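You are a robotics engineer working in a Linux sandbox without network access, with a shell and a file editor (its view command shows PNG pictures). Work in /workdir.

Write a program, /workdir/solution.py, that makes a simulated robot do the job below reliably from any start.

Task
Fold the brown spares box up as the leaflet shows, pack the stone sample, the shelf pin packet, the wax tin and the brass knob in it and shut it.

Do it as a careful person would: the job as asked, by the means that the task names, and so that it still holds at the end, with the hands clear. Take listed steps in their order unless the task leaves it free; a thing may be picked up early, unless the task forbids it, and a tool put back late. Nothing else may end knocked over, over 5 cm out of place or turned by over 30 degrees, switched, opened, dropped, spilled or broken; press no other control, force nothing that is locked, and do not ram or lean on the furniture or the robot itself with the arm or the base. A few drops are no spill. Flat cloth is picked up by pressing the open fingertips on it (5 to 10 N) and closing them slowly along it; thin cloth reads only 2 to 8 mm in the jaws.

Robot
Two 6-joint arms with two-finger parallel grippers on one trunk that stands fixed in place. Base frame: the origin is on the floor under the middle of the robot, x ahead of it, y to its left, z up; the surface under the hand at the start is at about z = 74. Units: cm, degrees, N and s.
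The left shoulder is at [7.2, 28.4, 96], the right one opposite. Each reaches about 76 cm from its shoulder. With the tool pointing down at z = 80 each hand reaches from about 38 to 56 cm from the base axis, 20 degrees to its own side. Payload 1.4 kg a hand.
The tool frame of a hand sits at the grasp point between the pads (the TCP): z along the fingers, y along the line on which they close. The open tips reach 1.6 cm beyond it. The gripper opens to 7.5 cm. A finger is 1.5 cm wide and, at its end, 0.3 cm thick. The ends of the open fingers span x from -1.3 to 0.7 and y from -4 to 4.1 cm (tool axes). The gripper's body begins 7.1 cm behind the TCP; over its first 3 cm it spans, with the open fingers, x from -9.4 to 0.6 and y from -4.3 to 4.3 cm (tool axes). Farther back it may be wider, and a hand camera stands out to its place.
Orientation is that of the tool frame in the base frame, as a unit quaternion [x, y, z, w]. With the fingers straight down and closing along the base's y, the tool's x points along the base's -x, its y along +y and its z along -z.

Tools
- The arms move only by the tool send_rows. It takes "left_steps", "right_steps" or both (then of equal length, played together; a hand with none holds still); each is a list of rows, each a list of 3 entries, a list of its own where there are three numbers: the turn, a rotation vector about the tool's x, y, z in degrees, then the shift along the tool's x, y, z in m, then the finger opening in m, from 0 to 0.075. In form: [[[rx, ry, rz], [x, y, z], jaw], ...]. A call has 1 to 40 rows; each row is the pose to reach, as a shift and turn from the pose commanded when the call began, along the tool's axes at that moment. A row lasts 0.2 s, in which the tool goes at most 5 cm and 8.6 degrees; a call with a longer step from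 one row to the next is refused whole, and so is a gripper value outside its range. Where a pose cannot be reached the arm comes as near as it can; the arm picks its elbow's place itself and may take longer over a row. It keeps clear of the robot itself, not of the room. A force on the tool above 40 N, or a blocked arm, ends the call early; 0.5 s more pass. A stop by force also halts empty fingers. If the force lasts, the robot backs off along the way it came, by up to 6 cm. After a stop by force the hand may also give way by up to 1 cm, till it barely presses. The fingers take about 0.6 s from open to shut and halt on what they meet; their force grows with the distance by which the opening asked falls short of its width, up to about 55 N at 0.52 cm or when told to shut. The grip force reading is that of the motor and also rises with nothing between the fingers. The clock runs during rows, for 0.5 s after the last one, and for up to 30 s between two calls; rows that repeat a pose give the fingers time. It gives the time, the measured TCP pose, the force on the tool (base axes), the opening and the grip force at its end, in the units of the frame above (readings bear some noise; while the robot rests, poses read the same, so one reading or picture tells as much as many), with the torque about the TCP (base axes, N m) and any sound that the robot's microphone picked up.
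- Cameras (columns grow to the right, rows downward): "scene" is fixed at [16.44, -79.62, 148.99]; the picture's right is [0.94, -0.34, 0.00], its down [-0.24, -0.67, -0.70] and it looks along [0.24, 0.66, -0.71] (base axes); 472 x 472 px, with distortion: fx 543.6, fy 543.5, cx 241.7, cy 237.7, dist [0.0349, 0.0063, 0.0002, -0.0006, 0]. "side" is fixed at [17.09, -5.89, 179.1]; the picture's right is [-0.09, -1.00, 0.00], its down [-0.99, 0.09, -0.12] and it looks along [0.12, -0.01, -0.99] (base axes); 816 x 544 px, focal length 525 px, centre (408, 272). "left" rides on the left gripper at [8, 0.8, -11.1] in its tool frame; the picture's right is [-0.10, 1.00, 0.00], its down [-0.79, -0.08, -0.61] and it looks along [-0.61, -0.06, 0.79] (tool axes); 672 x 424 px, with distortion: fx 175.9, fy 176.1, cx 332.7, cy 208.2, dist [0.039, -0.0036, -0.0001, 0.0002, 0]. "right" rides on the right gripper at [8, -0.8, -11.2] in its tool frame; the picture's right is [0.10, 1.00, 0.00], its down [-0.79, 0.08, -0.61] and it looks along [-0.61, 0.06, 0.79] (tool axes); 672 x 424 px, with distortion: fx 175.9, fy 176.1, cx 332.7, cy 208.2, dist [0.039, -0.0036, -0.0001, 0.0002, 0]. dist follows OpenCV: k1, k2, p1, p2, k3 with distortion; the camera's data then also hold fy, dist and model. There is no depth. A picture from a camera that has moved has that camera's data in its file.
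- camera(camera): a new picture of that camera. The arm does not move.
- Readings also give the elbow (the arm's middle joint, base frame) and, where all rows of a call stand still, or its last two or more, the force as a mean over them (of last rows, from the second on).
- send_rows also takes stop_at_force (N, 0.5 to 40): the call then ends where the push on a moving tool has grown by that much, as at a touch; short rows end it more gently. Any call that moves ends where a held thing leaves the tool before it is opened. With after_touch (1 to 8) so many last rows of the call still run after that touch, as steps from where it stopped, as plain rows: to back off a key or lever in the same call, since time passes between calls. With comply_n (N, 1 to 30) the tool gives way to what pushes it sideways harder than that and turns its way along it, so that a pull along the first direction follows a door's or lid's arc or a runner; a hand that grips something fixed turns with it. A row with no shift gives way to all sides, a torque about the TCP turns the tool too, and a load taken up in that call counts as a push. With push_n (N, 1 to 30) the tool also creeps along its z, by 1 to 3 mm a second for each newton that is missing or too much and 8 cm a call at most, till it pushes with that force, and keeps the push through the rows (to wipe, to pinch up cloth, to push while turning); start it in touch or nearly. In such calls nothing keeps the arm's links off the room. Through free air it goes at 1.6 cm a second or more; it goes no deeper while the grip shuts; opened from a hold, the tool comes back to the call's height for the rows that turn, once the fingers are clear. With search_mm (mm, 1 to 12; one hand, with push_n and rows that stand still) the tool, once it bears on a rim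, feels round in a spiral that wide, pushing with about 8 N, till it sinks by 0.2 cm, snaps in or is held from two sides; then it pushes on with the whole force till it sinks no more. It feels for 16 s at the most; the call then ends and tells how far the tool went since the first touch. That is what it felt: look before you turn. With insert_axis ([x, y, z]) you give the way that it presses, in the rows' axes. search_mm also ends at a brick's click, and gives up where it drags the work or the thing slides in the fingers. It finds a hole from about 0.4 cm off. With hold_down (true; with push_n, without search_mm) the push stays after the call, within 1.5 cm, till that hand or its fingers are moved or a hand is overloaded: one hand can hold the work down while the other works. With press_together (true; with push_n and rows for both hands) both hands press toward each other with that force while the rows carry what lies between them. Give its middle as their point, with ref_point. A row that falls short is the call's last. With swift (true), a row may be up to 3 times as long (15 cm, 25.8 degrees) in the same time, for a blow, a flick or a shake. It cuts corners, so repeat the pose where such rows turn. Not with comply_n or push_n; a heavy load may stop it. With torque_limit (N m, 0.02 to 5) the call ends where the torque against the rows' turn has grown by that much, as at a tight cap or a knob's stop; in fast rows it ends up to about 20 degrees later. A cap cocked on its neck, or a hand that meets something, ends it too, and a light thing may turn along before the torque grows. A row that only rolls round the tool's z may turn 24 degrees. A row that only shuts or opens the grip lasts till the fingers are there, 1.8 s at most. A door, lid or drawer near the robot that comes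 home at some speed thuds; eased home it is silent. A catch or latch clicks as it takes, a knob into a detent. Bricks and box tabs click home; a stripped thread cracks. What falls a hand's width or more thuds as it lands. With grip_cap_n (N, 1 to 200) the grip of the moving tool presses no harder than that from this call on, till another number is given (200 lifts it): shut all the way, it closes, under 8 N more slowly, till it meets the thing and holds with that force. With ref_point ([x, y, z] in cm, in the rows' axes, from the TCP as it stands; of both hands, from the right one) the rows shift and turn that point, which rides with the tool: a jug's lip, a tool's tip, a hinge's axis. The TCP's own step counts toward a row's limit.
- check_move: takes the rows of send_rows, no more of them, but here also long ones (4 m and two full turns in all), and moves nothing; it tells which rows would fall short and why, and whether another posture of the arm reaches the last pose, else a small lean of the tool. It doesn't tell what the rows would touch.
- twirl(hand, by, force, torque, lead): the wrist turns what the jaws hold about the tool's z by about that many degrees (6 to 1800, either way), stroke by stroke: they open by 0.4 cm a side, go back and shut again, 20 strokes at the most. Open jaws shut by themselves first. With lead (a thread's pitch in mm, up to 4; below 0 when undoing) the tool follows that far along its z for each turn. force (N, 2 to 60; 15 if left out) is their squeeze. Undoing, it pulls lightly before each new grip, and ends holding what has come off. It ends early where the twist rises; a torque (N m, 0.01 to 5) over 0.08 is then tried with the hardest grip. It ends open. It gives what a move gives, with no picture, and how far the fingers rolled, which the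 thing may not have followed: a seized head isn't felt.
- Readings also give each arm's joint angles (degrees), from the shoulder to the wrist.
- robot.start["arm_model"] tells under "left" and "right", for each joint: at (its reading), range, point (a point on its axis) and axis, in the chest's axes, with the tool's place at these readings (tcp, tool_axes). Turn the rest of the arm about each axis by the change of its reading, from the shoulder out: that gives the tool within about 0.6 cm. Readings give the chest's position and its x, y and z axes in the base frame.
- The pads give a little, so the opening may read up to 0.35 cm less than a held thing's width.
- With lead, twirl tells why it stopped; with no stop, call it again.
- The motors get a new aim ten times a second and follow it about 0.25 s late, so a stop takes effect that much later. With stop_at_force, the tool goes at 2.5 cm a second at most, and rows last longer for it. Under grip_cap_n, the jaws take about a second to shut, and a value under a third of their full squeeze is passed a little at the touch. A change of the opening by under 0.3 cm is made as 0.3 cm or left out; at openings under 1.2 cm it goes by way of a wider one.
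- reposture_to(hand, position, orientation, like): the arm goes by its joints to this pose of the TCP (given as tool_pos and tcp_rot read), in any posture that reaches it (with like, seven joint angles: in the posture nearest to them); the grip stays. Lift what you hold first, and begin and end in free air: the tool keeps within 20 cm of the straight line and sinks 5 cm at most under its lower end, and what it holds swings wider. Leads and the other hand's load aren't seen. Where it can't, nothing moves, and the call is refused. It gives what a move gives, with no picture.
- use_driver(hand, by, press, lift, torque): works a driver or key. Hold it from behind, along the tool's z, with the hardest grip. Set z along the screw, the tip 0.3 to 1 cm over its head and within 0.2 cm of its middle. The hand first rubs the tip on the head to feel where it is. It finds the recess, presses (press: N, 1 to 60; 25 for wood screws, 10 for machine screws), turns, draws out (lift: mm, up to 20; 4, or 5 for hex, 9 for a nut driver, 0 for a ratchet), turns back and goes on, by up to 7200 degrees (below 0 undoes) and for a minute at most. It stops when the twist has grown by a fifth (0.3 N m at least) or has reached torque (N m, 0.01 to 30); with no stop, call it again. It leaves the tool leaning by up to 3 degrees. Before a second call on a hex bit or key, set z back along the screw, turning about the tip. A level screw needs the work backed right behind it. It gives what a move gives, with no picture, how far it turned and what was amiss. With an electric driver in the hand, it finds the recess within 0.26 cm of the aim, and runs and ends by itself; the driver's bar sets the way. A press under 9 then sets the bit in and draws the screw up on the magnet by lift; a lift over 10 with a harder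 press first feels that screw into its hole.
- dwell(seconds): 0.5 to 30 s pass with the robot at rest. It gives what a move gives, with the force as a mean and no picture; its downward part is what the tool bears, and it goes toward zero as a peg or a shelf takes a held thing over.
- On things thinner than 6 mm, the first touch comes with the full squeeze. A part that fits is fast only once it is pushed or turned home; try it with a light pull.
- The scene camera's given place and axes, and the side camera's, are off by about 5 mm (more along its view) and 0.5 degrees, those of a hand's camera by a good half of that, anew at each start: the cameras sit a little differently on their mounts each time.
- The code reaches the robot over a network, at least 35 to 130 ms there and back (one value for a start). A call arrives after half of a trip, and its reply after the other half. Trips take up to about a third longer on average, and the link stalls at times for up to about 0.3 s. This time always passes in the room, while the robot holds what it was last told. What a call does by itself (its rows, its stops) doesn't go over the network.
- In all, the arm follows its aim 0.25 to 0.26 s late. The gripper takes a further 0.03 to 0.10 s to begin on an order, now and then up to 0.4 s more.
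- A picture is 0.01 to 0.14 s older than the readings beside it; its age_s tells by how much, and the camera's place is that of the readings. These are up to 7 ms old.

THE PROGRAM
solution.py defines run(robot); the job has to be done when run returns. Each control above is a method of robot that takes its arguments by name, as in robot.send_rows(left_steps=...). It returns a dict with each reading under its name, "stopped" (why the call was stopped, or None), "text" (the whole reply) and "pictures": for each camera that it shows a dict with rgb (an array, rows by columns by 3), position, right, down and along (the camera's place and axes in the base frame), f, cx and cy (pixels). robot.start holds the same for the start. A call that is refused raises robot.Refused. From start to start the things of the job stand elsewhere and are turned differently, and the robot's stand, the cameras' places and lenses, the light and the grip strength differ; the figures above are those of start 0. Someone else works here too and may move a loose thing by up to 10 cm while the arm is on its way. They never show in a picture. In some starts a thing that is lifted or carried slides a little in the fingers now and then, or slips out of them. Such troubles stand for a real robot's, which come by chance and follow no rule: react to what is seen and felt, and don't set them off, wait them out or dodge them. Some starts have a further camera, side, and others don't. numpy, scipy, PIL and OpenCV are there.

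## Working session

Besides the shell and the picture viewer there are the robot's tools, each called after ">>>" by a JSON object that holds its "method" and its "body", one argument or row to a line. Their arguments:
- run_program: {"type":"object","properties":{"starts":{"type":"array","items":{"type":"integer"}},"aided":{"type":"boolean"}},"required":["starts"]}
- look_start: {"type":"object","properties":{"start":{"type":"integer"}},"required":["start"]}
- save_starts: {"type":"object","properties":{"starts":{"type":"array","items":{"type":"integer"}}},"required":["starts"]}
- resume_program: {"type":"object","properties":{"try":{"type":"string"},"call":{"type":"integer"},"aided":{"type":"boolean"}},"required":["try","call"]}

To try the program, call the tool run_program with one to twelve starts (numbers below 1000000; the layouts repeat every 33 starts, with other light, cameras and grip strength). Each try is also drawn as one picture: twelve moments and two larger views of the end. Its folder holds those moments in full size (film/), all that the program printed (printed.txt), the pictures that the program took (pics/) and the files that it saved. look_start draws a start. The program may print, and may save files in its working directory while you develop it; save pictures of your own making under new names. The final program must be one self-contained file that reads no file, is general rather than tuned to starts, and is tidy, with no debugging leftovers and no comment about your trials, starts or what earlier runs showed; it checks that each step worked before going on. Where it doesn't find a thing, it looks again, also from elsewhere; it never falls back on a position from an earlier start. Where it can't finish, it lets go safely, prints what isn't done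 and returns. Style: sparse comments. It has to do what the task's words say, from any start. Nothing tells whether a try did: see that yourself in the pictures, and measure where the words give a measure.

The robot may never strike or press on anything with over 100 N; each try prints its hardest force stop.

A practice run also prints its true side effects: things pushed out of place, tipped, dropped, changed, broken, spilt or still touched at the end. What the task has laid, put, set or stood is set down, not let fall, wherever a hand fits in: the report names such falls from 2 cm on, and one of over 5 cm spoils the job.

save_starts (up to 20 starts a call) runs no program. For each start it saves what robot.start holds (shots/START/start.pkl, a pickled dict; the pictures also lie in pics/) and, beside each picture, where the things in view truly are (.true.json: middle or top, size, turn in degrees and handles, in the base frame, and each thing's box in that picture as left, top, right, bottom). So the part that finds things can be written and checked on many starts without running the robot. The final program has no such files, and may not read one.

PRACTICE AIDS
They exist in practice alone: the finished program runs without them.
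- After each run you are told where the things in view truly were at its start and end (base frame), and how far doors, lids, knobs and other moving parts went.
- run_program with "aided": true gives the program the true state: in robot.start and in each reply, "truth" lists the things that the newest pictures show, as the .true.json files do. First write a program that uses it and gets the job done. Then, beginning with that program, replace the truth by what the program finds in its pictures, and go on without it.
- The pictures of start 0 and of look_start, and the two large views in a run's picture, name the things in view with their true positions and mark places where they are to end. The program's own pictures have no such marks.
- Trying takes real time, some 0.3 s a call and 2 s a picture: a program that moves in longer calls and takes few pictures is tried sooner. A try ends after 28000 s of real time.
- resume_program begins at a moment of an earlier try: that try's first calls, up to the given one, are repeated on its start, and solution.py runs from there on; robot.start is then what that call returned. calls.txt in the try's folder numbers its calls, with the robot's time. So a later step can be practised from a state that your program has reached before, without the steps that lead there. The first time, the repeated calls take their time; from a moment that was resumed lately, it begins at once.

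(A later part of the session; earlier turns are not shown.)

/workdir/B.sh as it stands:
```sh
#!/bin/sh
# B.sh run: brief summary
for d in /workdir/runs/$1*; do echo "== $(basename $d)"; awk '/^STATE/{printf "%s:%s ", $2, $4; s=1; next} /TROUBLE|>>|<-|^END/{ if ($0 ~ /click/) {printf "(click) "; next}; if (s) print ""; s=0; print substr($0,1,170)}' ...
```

```bash
cd /workdir; ./B.sh 058; cat dev/dry2.py; cat dev/t14.py; cat dev/fake.py
```

```text
== 058_start0
survey:16 clear:43 
TROUBLE lay it out: the right hand would meet the robot at [26.7 -5.1 73.5]
TROUBLE lay it out: the right hand would meet the robot at [26.7 -5.1 73.5]
solve:318 <- plan:770 <- plan:43 <- move_both:777 <- move_both:52 <- drag:1223 <- lay_out:1241 <- carry_out:1897 Unreachable('the right hand would meet the robot at [26.7
fail:75 
END t 127 real 182 calls 78
== 058_start1
survey:16 clear:74 lay:164 close:184 sideR:291 sideL:322 room:322 earsL:349 earsR:376 tip:390 crease:412 (click) roll:458 back:475 up:485 wingL:500 wingR:515 flap:537 stone:552 pin:567 wax:582 brass:597 shut:633 
END t 1184 real 2085 calls 633
== 058_start19
survey:16 clear:43 lay:133 close:153 sideR:179 sideL:196 room:196 earsL:223 earsR:264 tip:278 crease:300 
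   >> stopped in row 3 (left hand): the held thing left the tool; the commanded pose is now the measured one
(click) roll:331 back:348 up:358 wingL:373 wingR:388 flap:410 stone:425 pin:440 wax:455 brass:470 
TROUBLE the lid jams
TROUBLE the right hand would meet the robot at [25.  -5.6 82. ]
TROUBLE the right hand cannot reach [ 29.5 -18.6  85. ]
TROUBLE the right hand cannot reach [ 33.6 -19.   83.9]
TROUBLE shut the lid: the back does not stay folded
fold_till:1517 <- shut:1836 <- carry_out:1897 Trouble('the back does not stay folded')
fail:646 
END t 1171 real 2128 calls 649
== 058_start2
survey:16 clear:56 lay:83 close:103 sideR:120 sideL:137 room:137 earsL:164 earsR:191 tip:205 crease:227 (click) roll:289 back:306 up:316 wingL:331 wingR:346 
   >> stops so far: 1
   >> stopped in row 18 (left hand): the arm was blocked; the commanded pose is now the measured one
TROUBLE fold the flap: a move was stopped: stopped in row 18 (left hand): the arm was blocked; the commanded pose is now the measured one
   >> stops so far: 1
   >> stops so far: 1
   >> stops so far: 1
   >> stops so far: 1
   >> stops so far: 1
   >> stops so far: 1
move_both:791 <- move_both:52 <- move:803 <- crease_hinge:1675 <- put_flap_in:1726 <- carry_out:1897 Trouble('a move was stopped: stopped in row 18 (left hand): the arm w
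fail:354 
END t 694 real 1341 calls 357
== 058_start24
survey:16 clear:43 lay:61 close:81 sideR:98 sideL:115 room:155 
TROUBLE the left hand would meet the robot at [24.2 11.1 79.1]
TROUBLE the left hand would meet the robot at [24.8 11.5 79.1]
TROUBLE the left hand would meet the robot at [25.  11.3 79.1]
TROUBLE the left hand would meet the robot at [25.1 11.3 79.1]
TROUBLE the left hand would meet the robot at [24.7 11.3 79.1]
TROUBLE fold the left ears in: the left front ear does not stay folded
fold_till:1517 <- put_ears_in:1528 <- carry_out:1897 Trouble('the left front ear does not stay folded')
fail:326 
END t 594 real 932 calls 329
# dry run of the fold steps: python3 dry2.py first last cx [cy yaw]
from fake import *
AFTER={'sideR':{'right side':87,'right front ear':-10,'right back ear':-10},'sideL':{'left side':87,'left front ear':-10,'left back ear':-10},
 'room':{'left back ear':84,'right back ear':84},'earsL':{'left front ear':85,'left back ear':84},'earsR':{'right front ear':85,'right back ear':84},'tip':{'front':24},'crease':{'top':85,'inner':4},
 'roll':{'front':90,'top':92,'inner':87,'left front ear':90,'right front ear':90,'left side':90,'right side':90},'back':{'back':30,'lid':5},
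 'up':{'back':80,'lid':9},'wingL':{'left wing':90},'wingR':{'right wing':90},'flap':{'back':35,'lid':28,'flap':65},'shut':{'back':88,'lid':94,'flap':87}}
cur={}
def locate(c,v,s,*g):
    [c.angles.setdefault(k,0) for k in s]
    if s.get('lid')==(30,80): return {n:np.array([10.,10]) for n in NAMES}
    c.clicks=2*(cur.get('front')==90); c.angles.update({k:v for k,v in cur.items() if k in s or 'ear' not in k or 'front' in s or 'left side' not in c.angles}); return {n:np.array([10.,10]) for n in NAMES}
job.locate=locate
mb=job.Cell.move_both
def move_both(c,w,*a,**k):
    mb(c,w,*a,**k)
    for h in w:
        if c.arms[h].width<.1: c.arms[h].width=getattr(c,'held',0) or .15
job.Cell.move_both=move_both
fs=job.free_slot
def free_slot(c,*a):
    c.last=fs(c,*a); print('slot',a,np.round(c.last,1)); return c.last
job.free_slot=free_slot
def go(first,last,cx,cy=0,yaw=0,verbose=False):
    c=dry_cell(flat(cx,cy,yaw)); c.things={n:flat(*p) for n,p in zip(THINGS,((30,27,40),(44,-31,-20),(50,30,0),(33,-40,0)))}; job.spot_near=lambda c,v,n,w,r:c.things[n] if r!=10 else c.box@pose(rz(-c.last[2]),(*c.last[:2],0)); c.limit=cx+29.85; c.place=flat(float(os.environ.get('PX',cx)),0,0); c.limit=c.place[0,3]+29.85; job.ready(c); names=LABELS
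    for s in [(n,t.action,*t.arguments) for n,t in zip(names,job.STEPS)][:names.index(last)+1]:
        if names.index(s[0])<names.index(first): c.angles.update(AFTER.get(s[0],{}) if s[0]!='room' else {}); continue
        c.held=THINGS[s[2]].pinch[1]+.3 if s[1] is job.pack else 0; cur.clear(); cur.update(AFTER.get(s[0],{})); t=c.robot.t
        try: s[1](c,*s[2:]); print(s[0],round(c.robot.t-t),*sorted(set(warnings())))
        except Trouble as e:
            print(s[0],'!!',e,[f'{f.name}:{f.lineno}' for f in traceback.extract_tb(e.__traceback__) if f.filename.endswith('job.py') and f.name not in('move','move_both','plan','solve')]); warnings(); c.angles.update(cur)
            c2=dry_cell(c.box,c.angles); c2.limit=c.limit; c2.place=c.place; c2.things=c.things; c=c2; job.ready(c)
    return c
if __name__=='__main__': go(sys.argv[1],sys.argv[2],*map(float,sys.argv[3:]))
from fake import *
from truths import truth
job.locate=lambda c,*a:None
FOOT=[63.5,75,70,70,70,75,70,75,70,70,70,80,75,75,70,75,75,80,70,70,75,75,75,75,65,70,75,80,75,75,70,75,75]
job.spot_near=lambda c,v,n,where,w: shift(-5)@where if w==12 else where
mv=job.Cell.move
def move(c,h,*w,**k):
    mv(c,h,*w,**k)
    if c.arms[h].width<.1 and getattr(c,'held',0): c.arms[h].width=c.held
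job.Cell.move=move
pk=job.pick
def pick(c,n,*a):
    c.held=THINGS[n].pinch[2]-.4
    h,G=pk(c,n,*a); c.say.append(f"{n.split()[-1]}(t{np.degrees(np.arccos(-G[2,2])):.0f})"); return h,G
job.pick=pick
pi=job.pull_in
def pull_in(c,h,n): c.say.append('PULL'); pi(c,h,n)
job.pull_in=pull_in
for k in map(int,sys.argv[1:] or range(33)):
    T=truth(k); c=dry_cell(true_box(T)); c.limit=FOOT[k]-1.2; c.say=[]; c.held=None; job.ready(c)
    c.table=job.TABLE_GRID[...,0]>FOOT[k]-52; c.things={n:flat(*T[n]['centre'][:2],T[n]['yaw']+90) for n in THINGS}
    try: job.clear_table(c); t=c.robot.t; job.lay_out(c); job.close_look(c); print(k,round(t),round(c.robot.t),*c.say,*warnings())
    except Trouble as e: print(k,*c.say,'!!',e,traceback.extract_tb(e.__traceback__)[-5].lineno if isinstance(e,Unreachable) else ''); warnings()
# ideal robot for dry runs: checks reach, steps and the hands' gap
import harness,sys
from harness import *
from truths import start
class Fake:
    Refused=RuntimeError
    def __init__(s): s.start=start(23); s.n=0; s.t=0; s.truth={}
def dry_cell(box,angles={},quiet=True):
    c=job.Cell(Fake()); c.box=box; c.angles=dict(angles); c.limit=62
    def sync():
        for a in c.arms.values(): a.q=a.q_sent; a.reading=a.chain(a.q)[0]; a.width=a.jaw
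    def send_rows(**k):
        for h in HANDS:
            rows=k.get(h+'_steps')
            if not rows: continue
            P=[np.eye(4)]+[pose(turn(r[0]),np.array(r[1])*100) for r in rows]
            m=np.max([apart(a,b) for a,b in zip(P,P[1:])],0)
            if m[0]>5 or m[1]>8.6: log('   STEP',where(),m)
            n=len(rows)
        c.robot.t+=.2*n+.6; c.robot.n+=1
        return dict(stopped=None,text='')
    c.robot.send_rows=send_rows; c.robot.reposture_to=lambda **k:dict(text='')
    def dwell(seconds): c.robot.t+=seconds; return dict(text='')
    c.robot.dwell=dwell
    c.call=lambda n,**k:(getattr(c.robot,n)(**k),sync())[0]; c.shoot=lambda cam:job.Shot(cam,None,None,None,None); c.calibrate=lambda s:None
    for h in HANDS: c.jump(h,pose(DOWN,(30,SIDE[h]*20,97)))
    sync(); return c
class Out:
    def __init__(s): s.l=[]; s.b=''
    def write(s,t):
        s.b+=t
        if t.endswith('\n'): s.l.append(s.b.strip()); s.b=''
    def flush(s): pass
harness.LOG=Out(); harness.patch()
def warnings():
    w=[l for l in harness.LOG.l if l.startswith(('NEAR','TABLE','STEP','TROUBLE'))]; harness.LOG.l=[]; return w
```

```bash
cd /workdir; sed -n '/STATE wingR/,/STATE fl\|STATE fail/p' runs/058_start2/log.txt | cut -c1-220; echo; sed -n '/STATE wingR/,/STATE fl\|STATE fail/p' runs/058_start19/log.txt | cut -c1-220;echo; sed -n '/STATE wingR/,/STATE fl\|STATE fail/p' runs/058_start1/log.txt | cut -c1-220
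```

```text
STATE wingR call 346 t 674 | 35.4,0.2,0 RFE:90 RS:89 front:90 LS:89 top:90 LFE:90 inner:90 LBE:89 RBE:89 back:81 LW:97 lid:10 RW:96
347 crease_hinge:1674 L 7.3,5.7,15.8 e-0.1,0.2,0.2 w0.11 F[-4  1  0] | 39.0,0.1,0 t2 
   >> stops so far: 1
   >> stopped in row 18 (left hand): the arm was blocked; the commanded pose is now the measured one
348 crease_hinge:1675 L -0.7,4.6,15.0 e0.0,0.0,0.0 w0.11 F[ 0 -1  2] | 44.6,-1.6,0 t30 LS:92 LW:103 lid:44 RW:102 flap:2
TROUBLE fold the flap: a move was stopped: stopped in row 18 (left hand): the arm was blocked; the commanded pose is now the measured one
   >> stops so far: 1
349 release:1871 R -3.1,-16.8,17.0 e0.0,0.0,0.0 w7.49 F[-1  0 -1] | 43.9,-1.1,0 t25 LW:97 RW:96
   >> stops so far: 1
350 release:1871 L -1.0,5.0,13.6 e-0.1,0.2,-0.6 w2.58 F[ 0 -2 -3] | 42.6,0.3,7 t16 lid:42 flap:7
   >> stops so far: 1
351 retreat:1881 R -6.0,-27.0,18.0 e-0.0,0.0,0.0 w7.49 F[-4  0 -2] | 42.6,0.3,7 t16 back:90
   >> stops so far: 1
   >> stops so far: 1
353 retreat:1881 L -5.7,27.0,17.4 e0.3,0.0,-0.6 w2.58 F[-4 -1 -1] | 30.3,8.1,36 back:44 LW:93 lid:24
   >> stops so far: 1
move_both:791 <- move_both:52 <- move:803 <- crease_hinge:1675 <- put_flap_in:1726 <- carry_out:1897 Trouble('a move was stopped: stopped in row 18 (left hand): the arm was blocked; the commanded pose is now the measured
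STATE fail call 354 t 694 | 30.3,8.1,36 RFE:90 RS:89 front:90 LS:92 top:90 LFE:90 inner:90 LBE:89 RBE:89 back:44 LW:93 lid:24 RW:96 flap:7

STATE wingR call 388 t 749 | 35.2,0.3,0 t1 RS:89 RBE:89 RFE:90 LFE:90 LS:89 RW:94 back:79 top:88 front:90 inner:91 LBE:89 lid:9 LW:96
389 crease_hinge:1674 L 7.2,5.6,15.7 e-0.1,0.1,0.1 w0.12 F[-5  1 -1] | 38.6,0.3,0 t2 
390 crease_hinge:1675 L -1.3,4.9,12.8 e0.8,-0.6,2.6 w1.01 F[-5  2 18] | 38.0,-0.3,-2 t6 LBE:98 lid:54 LW:94 flap:14
391 wait 3 | 39.8,0.5,1 t5 back:90 LBE:90 lid:57 LW:96 flap:1
392 crease_hinge:1677 L 4.1,5.3,14.5 e0.6,-0.2,0.5 w0.12 F[-2  1  0] | 40.6,0.1,1 t3 back:76 lid:42
393 crease_hinge:1679 L 8.1,5.5,14.8 e0.0,0.0,0.1 w0.12 F[-5  1 -1] | 38.8,0.5,0 t1 back:63 lid:35
394 take_front:1684 R -7.1,-10.8,10.0 e-0.4,-0.2,0.6 w4.97 F[1 0 1] | 38.6,0.5,0 t1 
395 take_front:1684 R -6.5,-5.8,3.7 e0.2,0.2,0.9 w0.60 F[0 0 0] | 38.7,0.5,0 t1 
396 fold_flap:1695 L 7.4,3.4,18.9 e-0.1,-0.1,0.1 w0.12 F[-4  4  0] | 38.7,0.5,0 t1 
397 fold_flap:1696 L 17.9,3.3,13.6 e-0.1,-0.2,-0.1 w0.12 F[-3  2  3] | 38.7,0.5,0 t1 RBE:86 lid:40 flap:112
398 wait 3 | 38.7,0.5,0 t1 lid:35
399 fold_flap:1698 L 14.0,3.2,17.5 e0.3,-0.3,0.6 w0.12 F[1 0 0] | 39.0,0.4,-1 t1 RBE:88 lid:31 flap:69
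400 fold_flap:1699 L 13.7,3.4,17.0 e0.1,-0.1,0.1 w2.52 F[-1  0 -1] | 39.0,0.4,-1 t1 flap:66
401 fold_flap:1699 L 9.1,5.9,20.1 e-0.0,0.1,-0.1 w2.52 F[ 1 -1 -1] | 39.0,0.4,-1 t1 lid:28
402 fold_flap:1700 R -6.4,-5.8,3.6 e0.2,0.2,0.8 w3.00 F[0 0 0] | 39.0,0.4,-1 
403 fold_flap:1700 R -6.4,-10.3,10.3 e0.3,0.3,1.0 w3.00 F[-1  1 -2] | 39.0,0.4,-1 LBE:87
410 SEEN look_at_lid:1707 38.7,0.0,-1.1 err -0.3,-0.4,-0.1 sup 493/575 back:35[63](28/35) lid:31[28](28/28) flap:61[64](45/47) LW:98[96](39/39) RW:96[94](47/51)
410 SEEN flap 38.7,0.0,-1.1 err -0.3,-0.4,-0.1
STATE flap call 410 t 793 | 39.0,0.4,-1 RS:90 RBE:87 RFE:90 LFE:90 LS:90 RW:94 back:63 top:89 front:90 inner:90 LBE:87 lid:28 LW:96 flap:64

STATE wingR call 515 t 976 | 35.0,0.1,-1 inner:91 top:88 LFE:90 RFE:90 front:90 RS:89 LS:89 RBE:89 back:80 LBE:89 RW:96 lid:10 LW:96
516 crease_hinge:1674 L 7.4,5.5,15.5 e0.1,0.0,-0.0 w0.10 F[-4  1  0] | 38.6,-0.3,-1 
517 crease_hinge:1675 L -2.2,5.3,10.2 e-0.2,-0.2,-0.0 w0.12 F[0 0 2] | 38.2,-0.3,-2 lid:66
518 wait 3 | 38.3,-0.2,-1 
519 crease_hinge:1677 L 4.2,5.2,14.6 e0.7,-0.3,0.6 w0.10 F[-3  2 -1] | 40.1,-0.6,0 t3 back:71 lid:47
520 crease_hinge:1679 L 8.2,5.4,14.9 e0.1,-0.1,0.1 w0.10 F[-4  2  0] | 38.3,-0.4,-1 t1 back:58 lid:40
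521 take_front:1684 R -6.9,-10.6,9.1 e-0.3,-0.0,-0.2 w4.99 F[0 0 2] | 38.2,-0.4,-1 t1 
522 take_front:1684 R -6.7,-5.6,2.8 e-0.1,0.4,-0.0 w0.60 F[1 1 2] | 38.6,-0.4,-1 lid:36
523 fold_flap:1695 L 7.5,3.2,18.9 e0.0,-0.3,0.2 w0.10 F[-5  3  0] | 38.6,-0.3,-1 lid:41
524 fold_flap:1696 L 18.1,3.6,13.3 e0.0,0.1,-0.3 w0.12 F[-3  0  3] | 38.5,0.0,-1 RBE:85 lid:37 flap:114
525 wait 3 | 38.7,0.0,-1 lid:34
526 fold_flap:1698 L 14.0,3.2,17.4 e0.4,-0.3,0.5 w0.10 F[ 0 -1  0] | 38.8,-0.2,-1 t1 flap:70
527 fold_flap:1699 L 13.6,3.4,16.9 e0.0,-0.1,-0.1 w2.52 F[ 0 -1 -2] | 38.7,-0.2,-1 flap:65
528 fold_flap:1699 L 9.4,5.7,20.2 e0.2,-0.1,-0.0 w2.52 F[ 3 -1  0] | 38.7,-0.2,-1 
529 fold_flap:1700 R -6.5,-5.6,2.7 e0.1,0.4,-0.1 w3.00 F[1 1 1] | 38.7,-0.2,-1 
530 fold_flap:1700 R -6.2,-10.2,9.4 e0.5,0.4,0.0 w3.00 F[ 0  1 -2] | 38.7,-0.2,-1 LBE:86
537 SEEN look_at_lid:1707 38.6,-0.1,-0.5 err -0.1,0.1,0.5 sup 521/600 back:35[58](41/50) lid:36[34](30/31) flap:62[65](52/62) LW:98[96](38/40) RW:96[95](49/50)
537 SEEN flap 38.6,-0.1,-0.5 err -0.1,0.1,0.5
STATE flap call 537 t 1021 | 38.7,-0.2,-1 inner:90 top:90 LFE:90 RFE:90 front:90 RS:89 LS:89 RBE:86 back:58 LBE:86 RW:95 lid:34 flap:65 LW:96
```

```bash
cd /workdir; for d in 058_start19 058_start1 057_start3; do echo == $d; sed -n '/STATE brass/,/STATE shut\|TROUBLE/p' runs/$d/log.txt | cut -c1-200; done
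```

```text
== 058_start19
STATE brass call 470 t 902 | 39.0,0.4,-1 RS:90 RBE:87 RFE:90 LFE:90 LS:90 RW:94 back:36 top:89 front:90 inner:90 LBE:87 lid:28 LW:96 flap:64
477 SEEN look_at_lid:1707 38.7,0.1,-1.1 err -0.3,-0.3,-0.1 sup 501/581 back:35[36](28/35) lid:30[28](28/29) flap:62[64](46/48) LW:98[96](38/39) RW:96[94](46/51)
478 push_lid_shut:1809 L 19.4,16.0,13.4 e-0.0,-0.0,0.1 w0.60 F[1 0 1] R -8.6,-17.9,12.6 e-0.6,0.1,0.6 w0.53 F[2 0 0] | 39.0,0.4,-1 
479 push_lid_shut:1810 L 19.4,5.5,13.5 e-0.0,-0.0,0.2 w0.00 F[-6  2 -1] | 39.0,0.4,-1 
480 push_lid_shut:1811 L 0.9,4.5,9.8 e0.2,-0.0,0.1 w0.00 F[4 0 0] | 39.0,0.4,-1 back:90 LBE:90 lid:57
483 SEEN push_lid_shut:1813 38.7,0.0,-1.3 err -0.3,-0.4,-0.3 sup 67/81 lid:58[57](5/5)
484 push_lid_shut:1815 L 1.0,4.4,9.7 e0.3,-0.1,0.2 w0.00 F[-3  1  0] | 39.0,0.4,-1 
485 push_lid_shut:1816 L 0.6,4.5,9.5 e-0.1,0.0,-0.1 w0.00 F[ 4 -1 -1] | 39.0,0.4,-1 lid:60
486 push_lid_shut:1818 R -9.9,2.1,8.5 e-0.3,0.1,0.5 w3.31 F[-2 -2  1] | 39.0,0.4,-1 
487 push_lid_shut:1821 R -8.5,1.8,7.9 e-0.2,-0.2,-0.1 w1.37 F[-1 -1  1] | 39.0,0.4,-1 flap:69
488 push_lid_shut:1821 R -6.9,2.1,7.3 e0.1,0.1,0.1 w0.00 F[-3 -3  2] | 39.0,0.4,-1 flap:83
489 push_lid_shut:1821 R -5.7,2.1,6.7 e-0.1,0.1,0.1 w0.00 F[-3 -2  1] | 39.0,0.4,-1 flap:101
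490 push_lid_shut:1822 R -5.6,2.1,6.7 e-0.0,0.1,0.1 w0.00 F[-2 -1  1] | 39.0,0.4,-1 
491 push_lid_shut:1823 L 0.6,3.9,7.9 e0.9,-0.6,0.6 w0.00 F[1 0 7] R -6.6,1.7,6.3 e-0.3,-0.3,-0.3 w0.00 F[ 0  1 -2] | 39.0,0.4,-1 lid:70 flap:98
492 push_lid_shut:1825 R -7.4,-13.7,12.9 e0.6,0.3,0.9 w0.00 F[ 0  0 -2] | 39.0,0.4,-1 
493 push_lid_shut:1826 L 1.7,2.6,7.1 e2.4,-1.9,1.9 w0.00 F[ 2  1 16] | 39.0,0.4,-1 
TROUBLE the lid jams
== 058_start1
STATE brass call 597 t 1128 | 38.7,-0.2,-1 inner:90 top:90 LFE:90 RFE:90 front:90 RS:89 LS:89 RBE:86 back:37 LBE:86 RW:95 lid:34 flap:65 LW:96
604 SEEN look_at_lid:1707 38.6,-0.0,-0.5 err -0.1,0.2,0.5 sup 520/600 back:36[37](41/49) lid:36[34](30/31) flap:63[65](54/63) LW:98[96](38/39) RW:96[95](48/51)
605 push_lid_shut:1809 L 18.0,16.0,13.9 e0.1,-0.0,-0.1 w2.69 F[ 1 -1  0] R -8.1,-18.1,12.0 e-0.1,-0.1,0.0 w2.66 F[2 0 1] | 38.7,-0.2,-1 
606 push_lid_shut:1810 L 17.9,5.3,14.0 e0.1,-0.2,-0.0 w0.00 F[-6  1  0] | 38.7,-0.2,-1 
607 push_lid_shut:1811 L 0.7,4.4,9.6 e-0.0,-0.1,-0.1 w0.00 F[5 0 0] | 38.7,-0.2,-1 back:90 LBE:90 lid:60
610 SEEN push_lid_shut:1813 38.5,0.1,0.2 err -0.2,0.3,1.2 sup 65/78 lid:61[60](14/14)
611 push_lid_shut:1815 L 0.8,4.4,9.3 e0.1,-0.1,-0.2 w0.00 F[ 5 -1  0] | 38.7,-0.2,-1 
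612 push_lid_shut:1816 L 0.6,4.6,9.4 e-0.2,0.1,-0.1 w0.00 F[ 4 -1 -1] | 38.7,-0.2,-1 lid:63
613 push_lid_shut:1818 R -10.0,1.8,7.6 e-0.4,-0.2,-0.4 w2.95 F[-2 -3  0] | 38.7,-0.1,-1 
614 push_lid_shut:1821 R -8.6,1.8,7.6 e-0.3,-0.2,-0.3 w1.10 F[-2  0  2] | 38.7,-0.1,-1 flap:70
615 push_lid_shut:1821 R -6.8,1.9,7.0 e0.1,-0.1,-0.1 w0.00 F[-4 -4  0] | 38.7,-0.1,-1 flap:88
616 push_lid_shut:1821 R -5.7,1.9,6.5 e-0.1,-0.1,-0.1 w0.00 F[-4 -1  2] | 38.7,-0.1,-1 flap:103
617 push_lid_shut:1822 R -5.6,2.0,6.5 e-0.0,-0.0,-0.1 w0.00 F[-3  0  0] | 38.7,-0.1,-1 
618 push_lid_shut:1823 L 0.3,4.3,7.6 e0.5,-0.2,0.4 w0.00 F[1 0 2] R -6.4,2.1,6.7 e-0.1,0.1,0.1 w0.00 F[ 1  2 -3] | 38.7,-0.1,-1 lid:75 flap:100
619 push_lid_shut:1825 R -7.0,-13.8,12.1 e1.0,0.2,0.1 w0.00 F[ 0  1 -2] | 38.7,-0.1,-1 
620 push_lid_shut:1826 L -0.4,4.5,5.6 e0.1,-0.0,0.3 w0.00 F[0 1 5] | 38.7,-0.1,-1 lid:92 flap:88
621 wait 4 | 38.7,-0.1,-1 
622 push_lid_shut:1829 L -0.0,4.6,15.5 e0.4,0.1,0.1 w0.00 F[ 0  0 -1] | 38.7,-0.1,-1 
623 wait 3 | 38.7,-0.1,-1 
633 SEEN fold_till:1514 38.5,-0.1,-0.5 err -0.2,0.0,0.5 sup 326/393 back:90[90](3/3) lid:90[93](86/99) flap:77[88](33/36)
633 SEEN shut 38.5,-0.1,-0.5 err -0.2,0.0,0.5
STATE shut call 633 t 1184 | 38.7,-0.1,-1 inner:90 top:90 LFE:90 RFE:90 front:90 RS:89 LS:89 RBE:90 back:90 LBE:90 RW:95 lid:93 flap:88 LW:96
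== 057_start3
STATE brass call 450 t 845 | 40.1,-0.6,-1 RS:89 LFE:90 RFE:90 LS:89 RBE:86 front:90 top:89 LBE:86 back:39 inner:90 RW:96 LW:96 lid:30 flap:64
457 SEEN look_at_lid:1667 39.0,-0.1,-0.5 err -1.1,0.5,0.5 sup 518/624 back:39[39](38/47) lid:32[30](39/44) flap:62[64](58/66) LW:98[96](37/37) RW:97[96](38/47)
458 push_lid_shut:1769 L 17.9,16.1,14.4 e-0.0,0.1,0.3 w0.06 F[-2  0  0] R -8.1,-17.9,12.0 e-0.1,0.1,0.0 w0.00 F[ 0  1 -2] | 40.1,-0.6,-1 
459 push_lid_shut:1770 L 18.1,5.5,14.5 e0.1,0.0,0.4 w0.06 F[-5  1  0] | 40.1,-0.6,-1 
460 push_lid_shut:1771 L 0.9,4.5,9.8 e0.2,-0.0,0.1 w0.06 F[4 0 0] | 40.1,-0.6,-1 LBE:90 back:90 lid:58
463 SEEN push_lid_shut:1773 38.9,-0.1,-0.5 err -1.2,0.5,0.5 sup 118/139 lid:59[58](23/23)
464 push_lid_shut:1775 L 1.1,4.5,9.6 e0.2,-0.0,0.1 w0.06 F[-1  0  1] | 40.1,-0.6,-1 
465 push_lid_shut:1776 L 0.9,4.5,9.5 e0.1,-0.0,-0.0 w0.06 F[3 0 0] | 40.1,-0.6,-1 lid:60
466 push_lid_shut:1778 R -9.9,2.0,7.9 e-0.3,0.0,-0.1 w2.96 F[-2 -3  2] | 40.1,-0.5,-1 
467 push_lid_shut:1781 R -8.5,1.8,7.7 e-0.2,-0.2,-0.3 w1.12 F[-1  0  1] | 40.1,-0.5,-1 flap:68
468 push_lid_shut:1781 R -7.0,2.1,7.1 e-0.1,0.1,-0.0 w0.00 F[-4 -2  1] | 40.1,-0.5,-1 flap:84
469 push_lid_shut:1781 R -5.8,2.1,6.5 e-0.2,0.1,-0.1 w0.00 F[-4  0  0] | 40.1,-0.5,-1 flap:102
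470 push_lid_shut:1782 R -5.6,2.0,6.6 e0.0,0.0,-0.0 w0.00 F[-3  0  0] | 40.1,-0.5,-1 flap:104
471 push_lid_shut:1783 L 0.2,4.3,7.6 e0.4,-0.2,0.3 w0.06 F[0 0 3] R -6.4,1.8,6.4 e-0.1,-0.2,-0.2 w0.00 F[ 0  1 -2] | 40.1,-0.5,-1 lid:79 flap:96
472 push_lid_shut:1785 R -7.1,-14.2,12.3 e0.9,-0.2,0.3 w0.00 F[-1  0 -2] | 40.1,-0.5,-1 back:87
473 push_lid_shut:1786 L -0.5,4.4,5.4 e-0.0,-0.1,0.2 w0.06 F[-1  1  5] | 40.1,-0.5,-1 back:90 lid:92 flap:88
474 wait 4 | 40.1,-0.5,-1 
475 push_lid_shut:1789 L 0.0,4.4,15.5 e0.4,-0.1,0.1 w0.06 F[ 1  0 -2] | 40.1,-0.5,-1 
476 wait 3 | 40.1,-0.5,-1 
486 SEEN fold_till:1484 39.0,-0.1,-0.4 err -1.1,0.4,0.6 sup 344/408 back:90[90](12/12) lid:90[93](99/105) flap:77[88](34/36)
486 SEEN shut 39.0,-0.1,-0.4 err -1.1,0.4,0.6
STATE shut call 486 t 898 | 40.1,-0.5,-1 RS:89 LFE:90 RFE:90 LS:89 RBE:90 front:90 top:89 LBE:90 back:90 inner:90 RW:96 LW:96 lid:93 flap:88
```

```bash
cd /workdir; cat src/c_vision.py
```

```text
# ---------------------------------------------------------------- pictures

def table_grid(xs, ys, step, height=0):
    return np.dstack(np.meshgrid(np.arange(*xs, step, float), np.arange(*ys, step, float), TABLE + height))


def camera_pose(picture):
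    return pose(squared_up(np.transpose([picture['right'], picture['down'], picture['along']])), picture['position'])


class View:
    """An undistorted picture as colour cues, measured against the colour of the table."""

    def __init__(self, picture, camera, hidden=(), white=None):
        self.camera = camera
        self.f = np.array([picture['f'], picture.get('fy', picture['f'])])
        self.centre = np.array([picture['cx'], picture['cy']])
        K = np.array([[self.f[0], 0, self.centre[0]], [0, self.f[1], self.centre[1]], [0, 0, 1]])
        rgb = np.dstack([picture['rgb'], np.ones_like(picture['rgb'][..., 0])]).astype(np.float32)
        rgb = cv2.undistort(rgb, K, np.array(picture.get('dist', np.zeros(5)), float))
        known = (rgb[..., 3] > 0.99).astype(np.uint8)
        for points in hidden:
            self.paint(known, points, 0)
        self.known = cv2.erode(known, np.ones((7, 7), np.uint8), borderValue=0).astype(np.float32)
        r, g, b = np.log(cv2.GaussianBlur(rgb[..., :3], (0, 0), 0.7) + 3).transpose(2, 0, 1)
        self.cues = np.dstack([r - g, g - b, (r + g + b) / 3])
        self.white = self.table_colour() if white is None else white
        self.cues -= self.white
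        card = np.clip(self.cues[..., 0] / 0.21 + self.cues[..., 1] / 0.53, -0.1, 1.1)
        sure = self.known * np.clip((self.cues[..., 2] + self.white[2] - 2.6) / 0.6, 0, 1)
        self.vote = cv2.resize(np.clip(4 * card - 2, -1, 1) * sure, None, fx=0.5, fy=0.5, interpolation=cv2.INTER_AREA)
        slopes = [cv2.Sobel(cv2.GaussianBlur(m, (0, 0), 0.6), cv2.CV_32F, *d, scale=1 / 8)
                  for m in (card, self.cues[..., 2]) for d in ((1, 0), (0, 1))]
        self.slopes = np.dstack(slopes) * self.known[..., None]

    def local(self, points):
        return (np.asarray(points, float) - self.camera[:3, 3]) @ self.camera[:3, :3]

    def pixels(self, points):
        c = self.local(points)
        return self.centre + self.f * c[..., :2] / np.maximum(c[..., 2:], 1e-3)

    def rays(self, pixels):
        xy = (pixels - self.centre) / self.f
        return np.concatenate([xy, np.ones_like(xy[..., :1])], -1) @ self.camera[:3, :3].T

    def paint(self, canvas, points, value, scale=1.0):
        """Fills the outline of a convex solid."""
        c = self.local(points)
        ahead = c[:, 2] > 1.5
        if not ahead.any():
            return
        a, b = c[ahead][:, None], c[~ahead][None]
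        c = np.r_[c[ahead], (a + (b - a) * (a[..., 2:] - 1.5) / (a[..., 2:] - b[..., 2:])).reshape(-1, 3)]
        uv = (self.centre + 0.5 + self.f * c[:, :2] / c[:, 2:]) * scale - 0.5
        cv2.fillConvexPoly(canvas, cv2.convexHull(np.round(uv * 16).astype(np.int32)), value, cv2.LINE_8, 4)

    @staticmethod
    def pick(image, pixels):
        uv = np.atleast_3d(pixels).astype(np.float32)
        return cv2.remap(image, uv[..., 0], uv[..., 1], cv2.INTER_LINEAR)

    def from_above(self, image, points):
        pixels = (self.pixels(points) + 0.5) * len(image) / len(self.known) - 0.5
        return self.pick(image, np.where(self.local(points)[..., 2:] > 1, pixels, -9).clip(-9, 9999))

    def table_colour(self):
        grid = table_grid((28, 62), (-50, 50), 1)
        cues = self.from_above(self.cues, grid)[self.from_above(self.known, grid) > 0.99]
        if len(cues) < 100:
            return np.float32([0.05, 0.19, 5.1])
        cues = cues[cues[:, 2] >= np.percentile(cues[:, 2], 40)]
        cues = cues[cues[:, 0] < np.percentile(cues[:, 0], 20) + 0.07]
        unclipped = cues[cues[:, 2] < 5.4]
        return np.median(unclipped if len(unclipped) > 50 else cues, 0)


# ---------------------------------------------------------------- fitting the box to pictures

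Edges = namedtuple('Edges', 'panel point pixel normal rim weight')


def first_hits(panels, origin, rays):
    """Index (-1 for none) and depth of the first panel on each ray."""
    o = np.einsum('pi,pij->pj', origin - panels[:, :3, 3], panels[:, :3, :3])
    d = rays @ panels[:, :3, :3]
    t = (CARD / 2 - o[:, 2:]) / (d[..., 2] + 1e-9)
    xy = o[:, None, :2] + t[..., None] * d[..., :2]
    inside = (BOUNDS[..., :2] @ xy.transpose(0, 2, 1) + BOUNDS[..., 2:]).max(1) <= 0
    t = np.where(inside & (t > 0), t, 1e6)
    depth = t.min(0)
    return np.where(depth < 1e6, t.argmin(0), -1), depth


def visible_edges(view, panels, among=None):
    """The model's edge points that the view should show, against the background (rim) or other card."""
    keep = np.flatnonzero(np.ones(len(EDGE_PANEL)) if among is None else among[EDGE_PANEL])
    k = EDGE_PANEL[keep]
    R = panels[k, :3, :3]
    point = np.einsum('nij,nj->ni', R[..., :2], EDGE_POINT[keep]) + R[..., 2] * CARD / 2 + panels[k, :3, 3]
    along, out = (np.einsum('nij,nj->ni', R[..., :2], v[keep]) for v in (EDGE_ALONG, EDGE_OUT))
    sight = np.cross(along, point - view.camera[:3, 3])
    point += R[..., 2] * CARD * 0.4 * np.tanh(3 * (sight * R[..., 2]).sum(1) / ((sight * out).sum(1) + 1e-9))[:, None]
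    pixel, depth = view.pixels(point), view.local(point)[:, 2]
    tangent = (view.pixels(point + 0.1 * along) - pixel) * 8
    length = norm(tangent, axis=1) + 1e-9
    normal = np.c_[tangent[:, 1], -tangent[:, 0]] / length[:, None]
    normal *= np.sign(((view.pixels(point + 0.1 * out) - pixel) * normal).sum(1))[:, None]
    ok = (depth > 3) & (view.pick(view.known, pixel.clip(-9, 9999)[None])[0] > 0.99)
    k, point, pixel, depth, normal, length = (v[ok] for v in (k, point, pixel, depth, normal, length))
    probes = pixel + np.array([-2, 2, 4.0])[:, None, None] * normal
    hit, far = (v.reshape(3, -1) for v in first_hits(panels, view.camera[:3, 3], view.rays(probes).reshape(-1, 3)))
    rim = hit[1] < 0
    bend = abs((panels[k, :3, 2] * panels[hit[1], :3, 2]).sum(1))
    ok = (hit[0] == k) & (hit[1] == hit[2]) & (hit[1] != k) & (far[1] > depth - 0.8)
    ok &= rim | (bend < 0.85) | (far[1] > depth + 2)
    weight = np.minimum(length, 8) / 8 * np.where(rim | (far[1] > depth + 1), 1, 0.5)
    return Edges(*(v[ok] for v in (k, point, pixel, normal, rim, weight)))


def edge_strength(view, edges, steps):
    g = view.pick(view.slopes, edges.pixel[:, None] + steps[:, None] * edges.normal[:, None])
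    card, light = ((g[..., i:i + 2] * edges.normal[:, None]).sum(-1) for i in (0, 2))
    return np.where(edges.rim[:, None], -card / 0.16, abs(light) / 0.05)


def area_score(views, panels):
    total = 0
    for view in views:
        canvas = np.zeros(view.vote.shape, np.uint8)
        for P, corners in zip(panels, CORNERS):
            view.paint(canvas, apply(P, corners), 1, 0.5)
        total += cv2.mean(view.vote, canvas)[0] * cv2.countNonZero(canvas)
    return total


def edge_score(views, panels, among=None):
    total = 0
    for view in views:
        edges = visible_edges(view, panels, among)
        if len(edges.panel):
            strength = edge_strength(view, edges, np.arange(-2, 2.1)) * [0.7, 0.9, 1, 0.9, 0.7]
            total += edges.weight @ (strength.max(1).clip(0, 1) - 0.4)
    return total


def climb(score, start, steps, rounds=3):
    """Pattern search for the best score."""
    x, steps = np.array(start, float), np.diag(np.array(steps, float))
    best = score(x)
    for _ in range(rounds):
        for _ in range(8):
            before = best
            for d in np.r_[steps, -steps]:
                s = score(x + d)
                if s > best:
                    best, x = s, x + d
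            if best == before:
                break
        steps = steps / 2
    return x, best


def refine(views, box, angles, hinges, box_sd, camera_sd, reach):
    """Draws the model's edges onto those in the pictures; the cameras may give a little too."""
    angles, n = dict(angles), 6 + len(hinges)
    sd = np.r_[box_sd, [15] * len(hinges), np.tile(np.repeat(camera_sd, 3), len(views))]
    moved, support = np.zeros(len(sd)), np.zeros((len(NAMES), 2))
    for r in reach:
        panels, rows, misses, weights = placed(box, angles), [], [], []
        support[:] = 0
        for i, view in enumerate(views):
            e = visible_edges(view, panels)
            if not len(e.panel):
                continue
            steps = np.arange(-r - 1, r + 1.1, 0.5)
            g = edge_strength(view, e, steps)
            peak = (np.minimum(g, 1 + 0.1 * g) * np.exp(-0.3 * (steps / r) ** 2)).argmax(1)
            near = g * (abs(steps - steps[peak, None]) <= 2)
            w = np.maximum(near - 0.6 * near.max(1, keepdims=True), 0) + 1e-9
            miss, found = w @ steps / w.sum(1), near.max(1) > 0.4
            c, m = view.local(e.point), e.normal * view.f
            pull = np.c_[m, -(m * c[:, :2]).sum(1) / c[:, 2]] / c[:, 2:] @ view.camera[:3, :3].T
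            J = np.zeros((len(miss), len(sd)))
            J[:, :6] = np.c_[pull, np.radians(np.cross(e.point - box[:3, 3], pull))]
            for j, name in enumerate(hinges):
                P, p = panels[NAMES.index(name)], PANELS[name]
                speed = np.cross(P[:3, :2] @ p.axis, e.point - apply(P, (*p.pivot, CARD / 2)))
                J[:, 6 + j] = np.radians((speed * pull).sum(1)) * MOVES[name][e.panel]
            J[:, n + 6 * i:n + 6 * i + 6] = -np.c_[pull, np.radians(np.cross(e.point - view.camera[:3, 3], pull))]
            rows.append(J), misses.append(miss), weights.append(e.weight * found * np.where(e.rim, 1, 0.6))
            np.add.at(support, e.panel, np.c_[e.weight * found * (abs(miss) < 1.8), e.weight])
        if not rows:
            break
        J, miss, weight = (np.concatenate(v) for v in (rows, misses, weights))
        step = np.zeros(len(sd))
        for scale in np.maximum([r / 2, r / 3, r / 4, r / 4], 1):
            w = weight / (1 + ((miss - J @ step) / scale) ** 2) ** 2 / scale ** 2
            spread = inv((J.T * w) @ J + np.diag(sd ** -2.0))
            step = spread @ ((J.T * w) @ miss - moved / sd ** 2)
        moved += step
        box = nudged(box, step[:6])
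        for name, d in zip(hinges, step[6:]):
            angles[name] = angles.get(name, 0) + d
        for view, i in zip(views, range(n, len(sd), 6)):
            view.camera, view.spread = nudged(view.camera, step[i:i + 6]), spread[i:i + 6, i:i + 6]
    return box, angles, dict(zip(NAMES, support))


ON_TABLE = (2, 2, 0.02, 0.3, 0.3, 6)


def fit_box(views, box, angles, spans):
    """Pose and crease angles from a guess. spans gives, for each crease that is sought, its range."""
    angles = dict(angles)

    def scan(name, candidates):
        def score(a):
            panels = placed(box, {**angles, name: a})
            return edge_score(views, panels, MOVES[name]) + area_score(views, panels) / 25 - abs(a - angles[name]) / 40
        angles[name] = max(candidates, key=score)

    for name in spans:
        angles.setdefault(name, 0)
    for size in (1.0, 0.5):
        x, _ = climb(lambda x: area_score(views, placed(box @ pose(rz(x[2]), (x[0], x[1], 0)), angles)),
                     (0, 0, 0), (size, size, 3 * size))
        box = box @ pose(rz(x[2]), (x[0], x[1], 0))
        for name, (low, high) in spans.items():
            scan(name, sweep(low, high, 4))
        box, angles, support = refine(views, box, angles, list(spans), ON_TABLE, (0.1, 0.25), (6, 4, 3))
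    return box, angles, support


def blank_guesses(views):
    """The likeliest pose of the flat blank, and the likeliest one that is turned end for end."""
    grid = table_grid((0, 90), (-60, 60), 1)
    votes = sum(view.from_above(view.vote, grid) for view in views).clip(-2, 2)
    found = []
    for yaw in range(0, 360, 3):
        stencil = np.zeros((65, 65), np.float32)
        for corners in CORNERS:
            cv2.fillConvexPoly(stencil, np.int32(((corners @ rz(yaw).T)[:, :2] + 32) * 16), 1, cv2.LINE_8, 4)
        score = cv2.filter2D(votes, -1, stencil, borderType=cv2.BORDER_CONSTANT)
        found.append((score.max(), yaw, grid.reshape(-1, 3)[score.argmax(), :2]))
    best = max(found, key=lambda f: f[0])
    other = max((f for f in found if abs(wrap(f[1] - best[1])) > 160), key=lambda f: f[0])
    return [flat(*xy, yaw) for _, yaw, xy in (best, other)]


def align(view, box, rough):
    """Moves the view's camera till the flat blank fits. Gives the edge points that fit, and those that should."""
    start, panels = view.camera, placed(box, {})

    def score(x):
        view.camera = nudged(start, x)
        return area_score([view], panels)
    if rough:
        view.camera = nudged(start, climb(score, np.zeros(6), (1, 1, 0.3, 2, 2, 2))[0])
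    support = refine([view], box, {}, [], [1e-3] * 6, (1.5, 4), (10, 8, 6, 4, 3, 3))[2]
    return sum(support.values())


# ---------------------------------------------------------------- finding the things and the leaflet

# size: width (in the jaws), length, height; pinch: height of the fingertips, least and most opening, force in N;
# slot: the X of its row in the box, and the turn of the hand there
Thing = namedtuple('Thing', 'size round pinch slot')
THINGS = {
    'stone sample': Thing((5, 7, 1.8), False, (0.5, 4.4, 5.4, 25), (2.1, 90)),
    'shelf pin packet': Thing((5.4, 4, 1.8), False, (0.5, 3.4, 5.8, 8), (-3.3, 0)),
    'wax tin': Thing((5, 5, 1.9), True, (0.5, 4.4, 5.4, 15), (2.1, 90)),
    'brass knob': Thing((3.4, 3.4, 2), True, (1.15, 1.1, 3.6, 20), (-3.3, 0)),
}


def ramp(x, zero, one):
    return np.clip((x - zero) / (one - zero), 0, 1)


def likeness(view, name):
    """How much each pixel looks like the thing (0 to 1); with no name, like the table or the card."""
    red, yellow, light = cv2.split(view.cues)
    if name == 'stone sample':
        return ramp(light, -0.5, -0.75) * ramp(abs(red + 0.02), 0.2, 0.1) * ramp(yellow, 0.06, -0.02)
    if name == 'shelf pin packet':
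        return ramp(red + yellow, -0.25, -0.55)
    if name == 'wax tin':
        return ramp(yellow, -0.02, -0.08) * ramp(red, -0.2, -0.1) * ramp(light, -0.85, -0.55)
    if name == 'brass knob':
        return ramp(yellow - 0.5 * red, 0.2, 0.38)
    return ramp(yellow, -0.09, -0.03) * ramp(light, -1.2, -0.8) * ramp(yellow - 0.5 * red, 0.38, 0.2)


def solid(name):
    """Corners of the thing, with its width along y."""
    (width, length, height), is_round = THINGS[name][:2]
    if not is_round:
        return np.array([(x * length / 2, y * width / 2, z) for x in (-1, 1) for y in (-1, 1) for z in (0, height)])
    rings = ((1.5, 0), (1.7, 0.4), (0.8, 2)) if name == 'brass knob' else ((2.45, 1.1), (2.45, 1.9))
    return np.array([(r * cos(a), r * sin(a), z) for r, z in rings for a in range(0, 360, 20)])


def radius(name):
    return norm(solid(name)[:, :2], axis=1).max()


def disc(reach, size):
    return (np.hypot(*np.mgrid[-size:size + 1, -size:size + 1]) <= reach).astype(np.float32)


def find_thing(views, name, xs=(19, 76), ys=(-56, 56)):
    """The thing's pose on the table, or None."""
    width, length, height = THINGS[name].size
    grid = table_grid((xs[0] - 8, xs[1] + 8), (ys[0] - 8, ys[1] + 8), 0.5, 0.6 * height)
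    maps = [likeness(view, name) * view.known for view in views]
    sums = np.zeros((*grid.shape[:2], 3), np.float32)
    for view, like in zip(views, maps):
        weight = np.minimum(1, 40 / norm(grid - view.camera[:3, 3], axis=2, keepdims=True)) ** 2
        sums += weight * view.from_above(np.dstack([like, likeness(view, None) * view.known, view.known]), grid)
    inside, around = (cv2.filter2D(sums, -1, k / k.sum()) for k in
                      (disc(min(width, length) - 0.6, 16), disc(2 * radius(name) + 5, 16) - disc(2 * radius(name) + 2, 16)))
    score = inside[..., 0] / (inside[..., 2] + 0.04) * ramp(around[..., 1] / (around[..., 2] + 0.02), 0.3, 0.9)
    score = score[16:-16, 16:-16]
    if score.max() < 0.3:
        return None
    spot = grid[16:-16, 16:-16].reshape(-1, 3)[score.argmax()]
    corners, votes = solid(name), [2 * like - view.known for view, like in zip(views, maps)]

    def cover(x, images):
        total = 0
        for view, image in zip(views, images):
            canvas = np.zeros(image.shape, np.uint8)
            view.paint(canvas, apply(flat(*x), corners), 1)
            total += cv2.mean(image, canvas)[0] * cv2.countNonZero(canvas)
        return total
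    turns = [0] if THINGS[name].round else range(0, 180, 15)
    x = max(((*spot[:2], yaw) for yaw in turns), key=lambda x: cover(x, votes))
    x = climb(lambda x: cover(x, votes), x, (0.5, 0.5, 8), 4)[0]
    share = cover(x, maps) / max(cover(x, [view.known for view in views]), 60)
    return flat(*x) if share > 0.55 else None


def table_map(views, grid):
    """The share of the views in which each point looks like bare table or card."""
    sums = sum(view.from_above(np.dstack([likeness(view, None) * view.known, view.known]), grid) for view in views)
    return sums[..., 0] / (sums[..., 1] + 0.1)


def leaflet_foot(views, beyond):
    """The x at which the free table ends ahead of the robot; it is known to be free up to beyond."""
    grid = table_grid((beyond, 90), (-14, 14), 0.25)
    known = sum(view.from_above(view.known, grid) for view in views).sum(0)
    other = sum(view.from_above(view.known * ramp(view.cues[..., 1], -0.01, -0.06), grid) for view in views).sum(0)
    ends = (other > 0.3 * known) | (known < 20)
    lasting = np.convolve(ends, np.ones(6), 'valid') == 6
    return grid[0, lasting.argmax() if lasting.any() else -1, 0]
```

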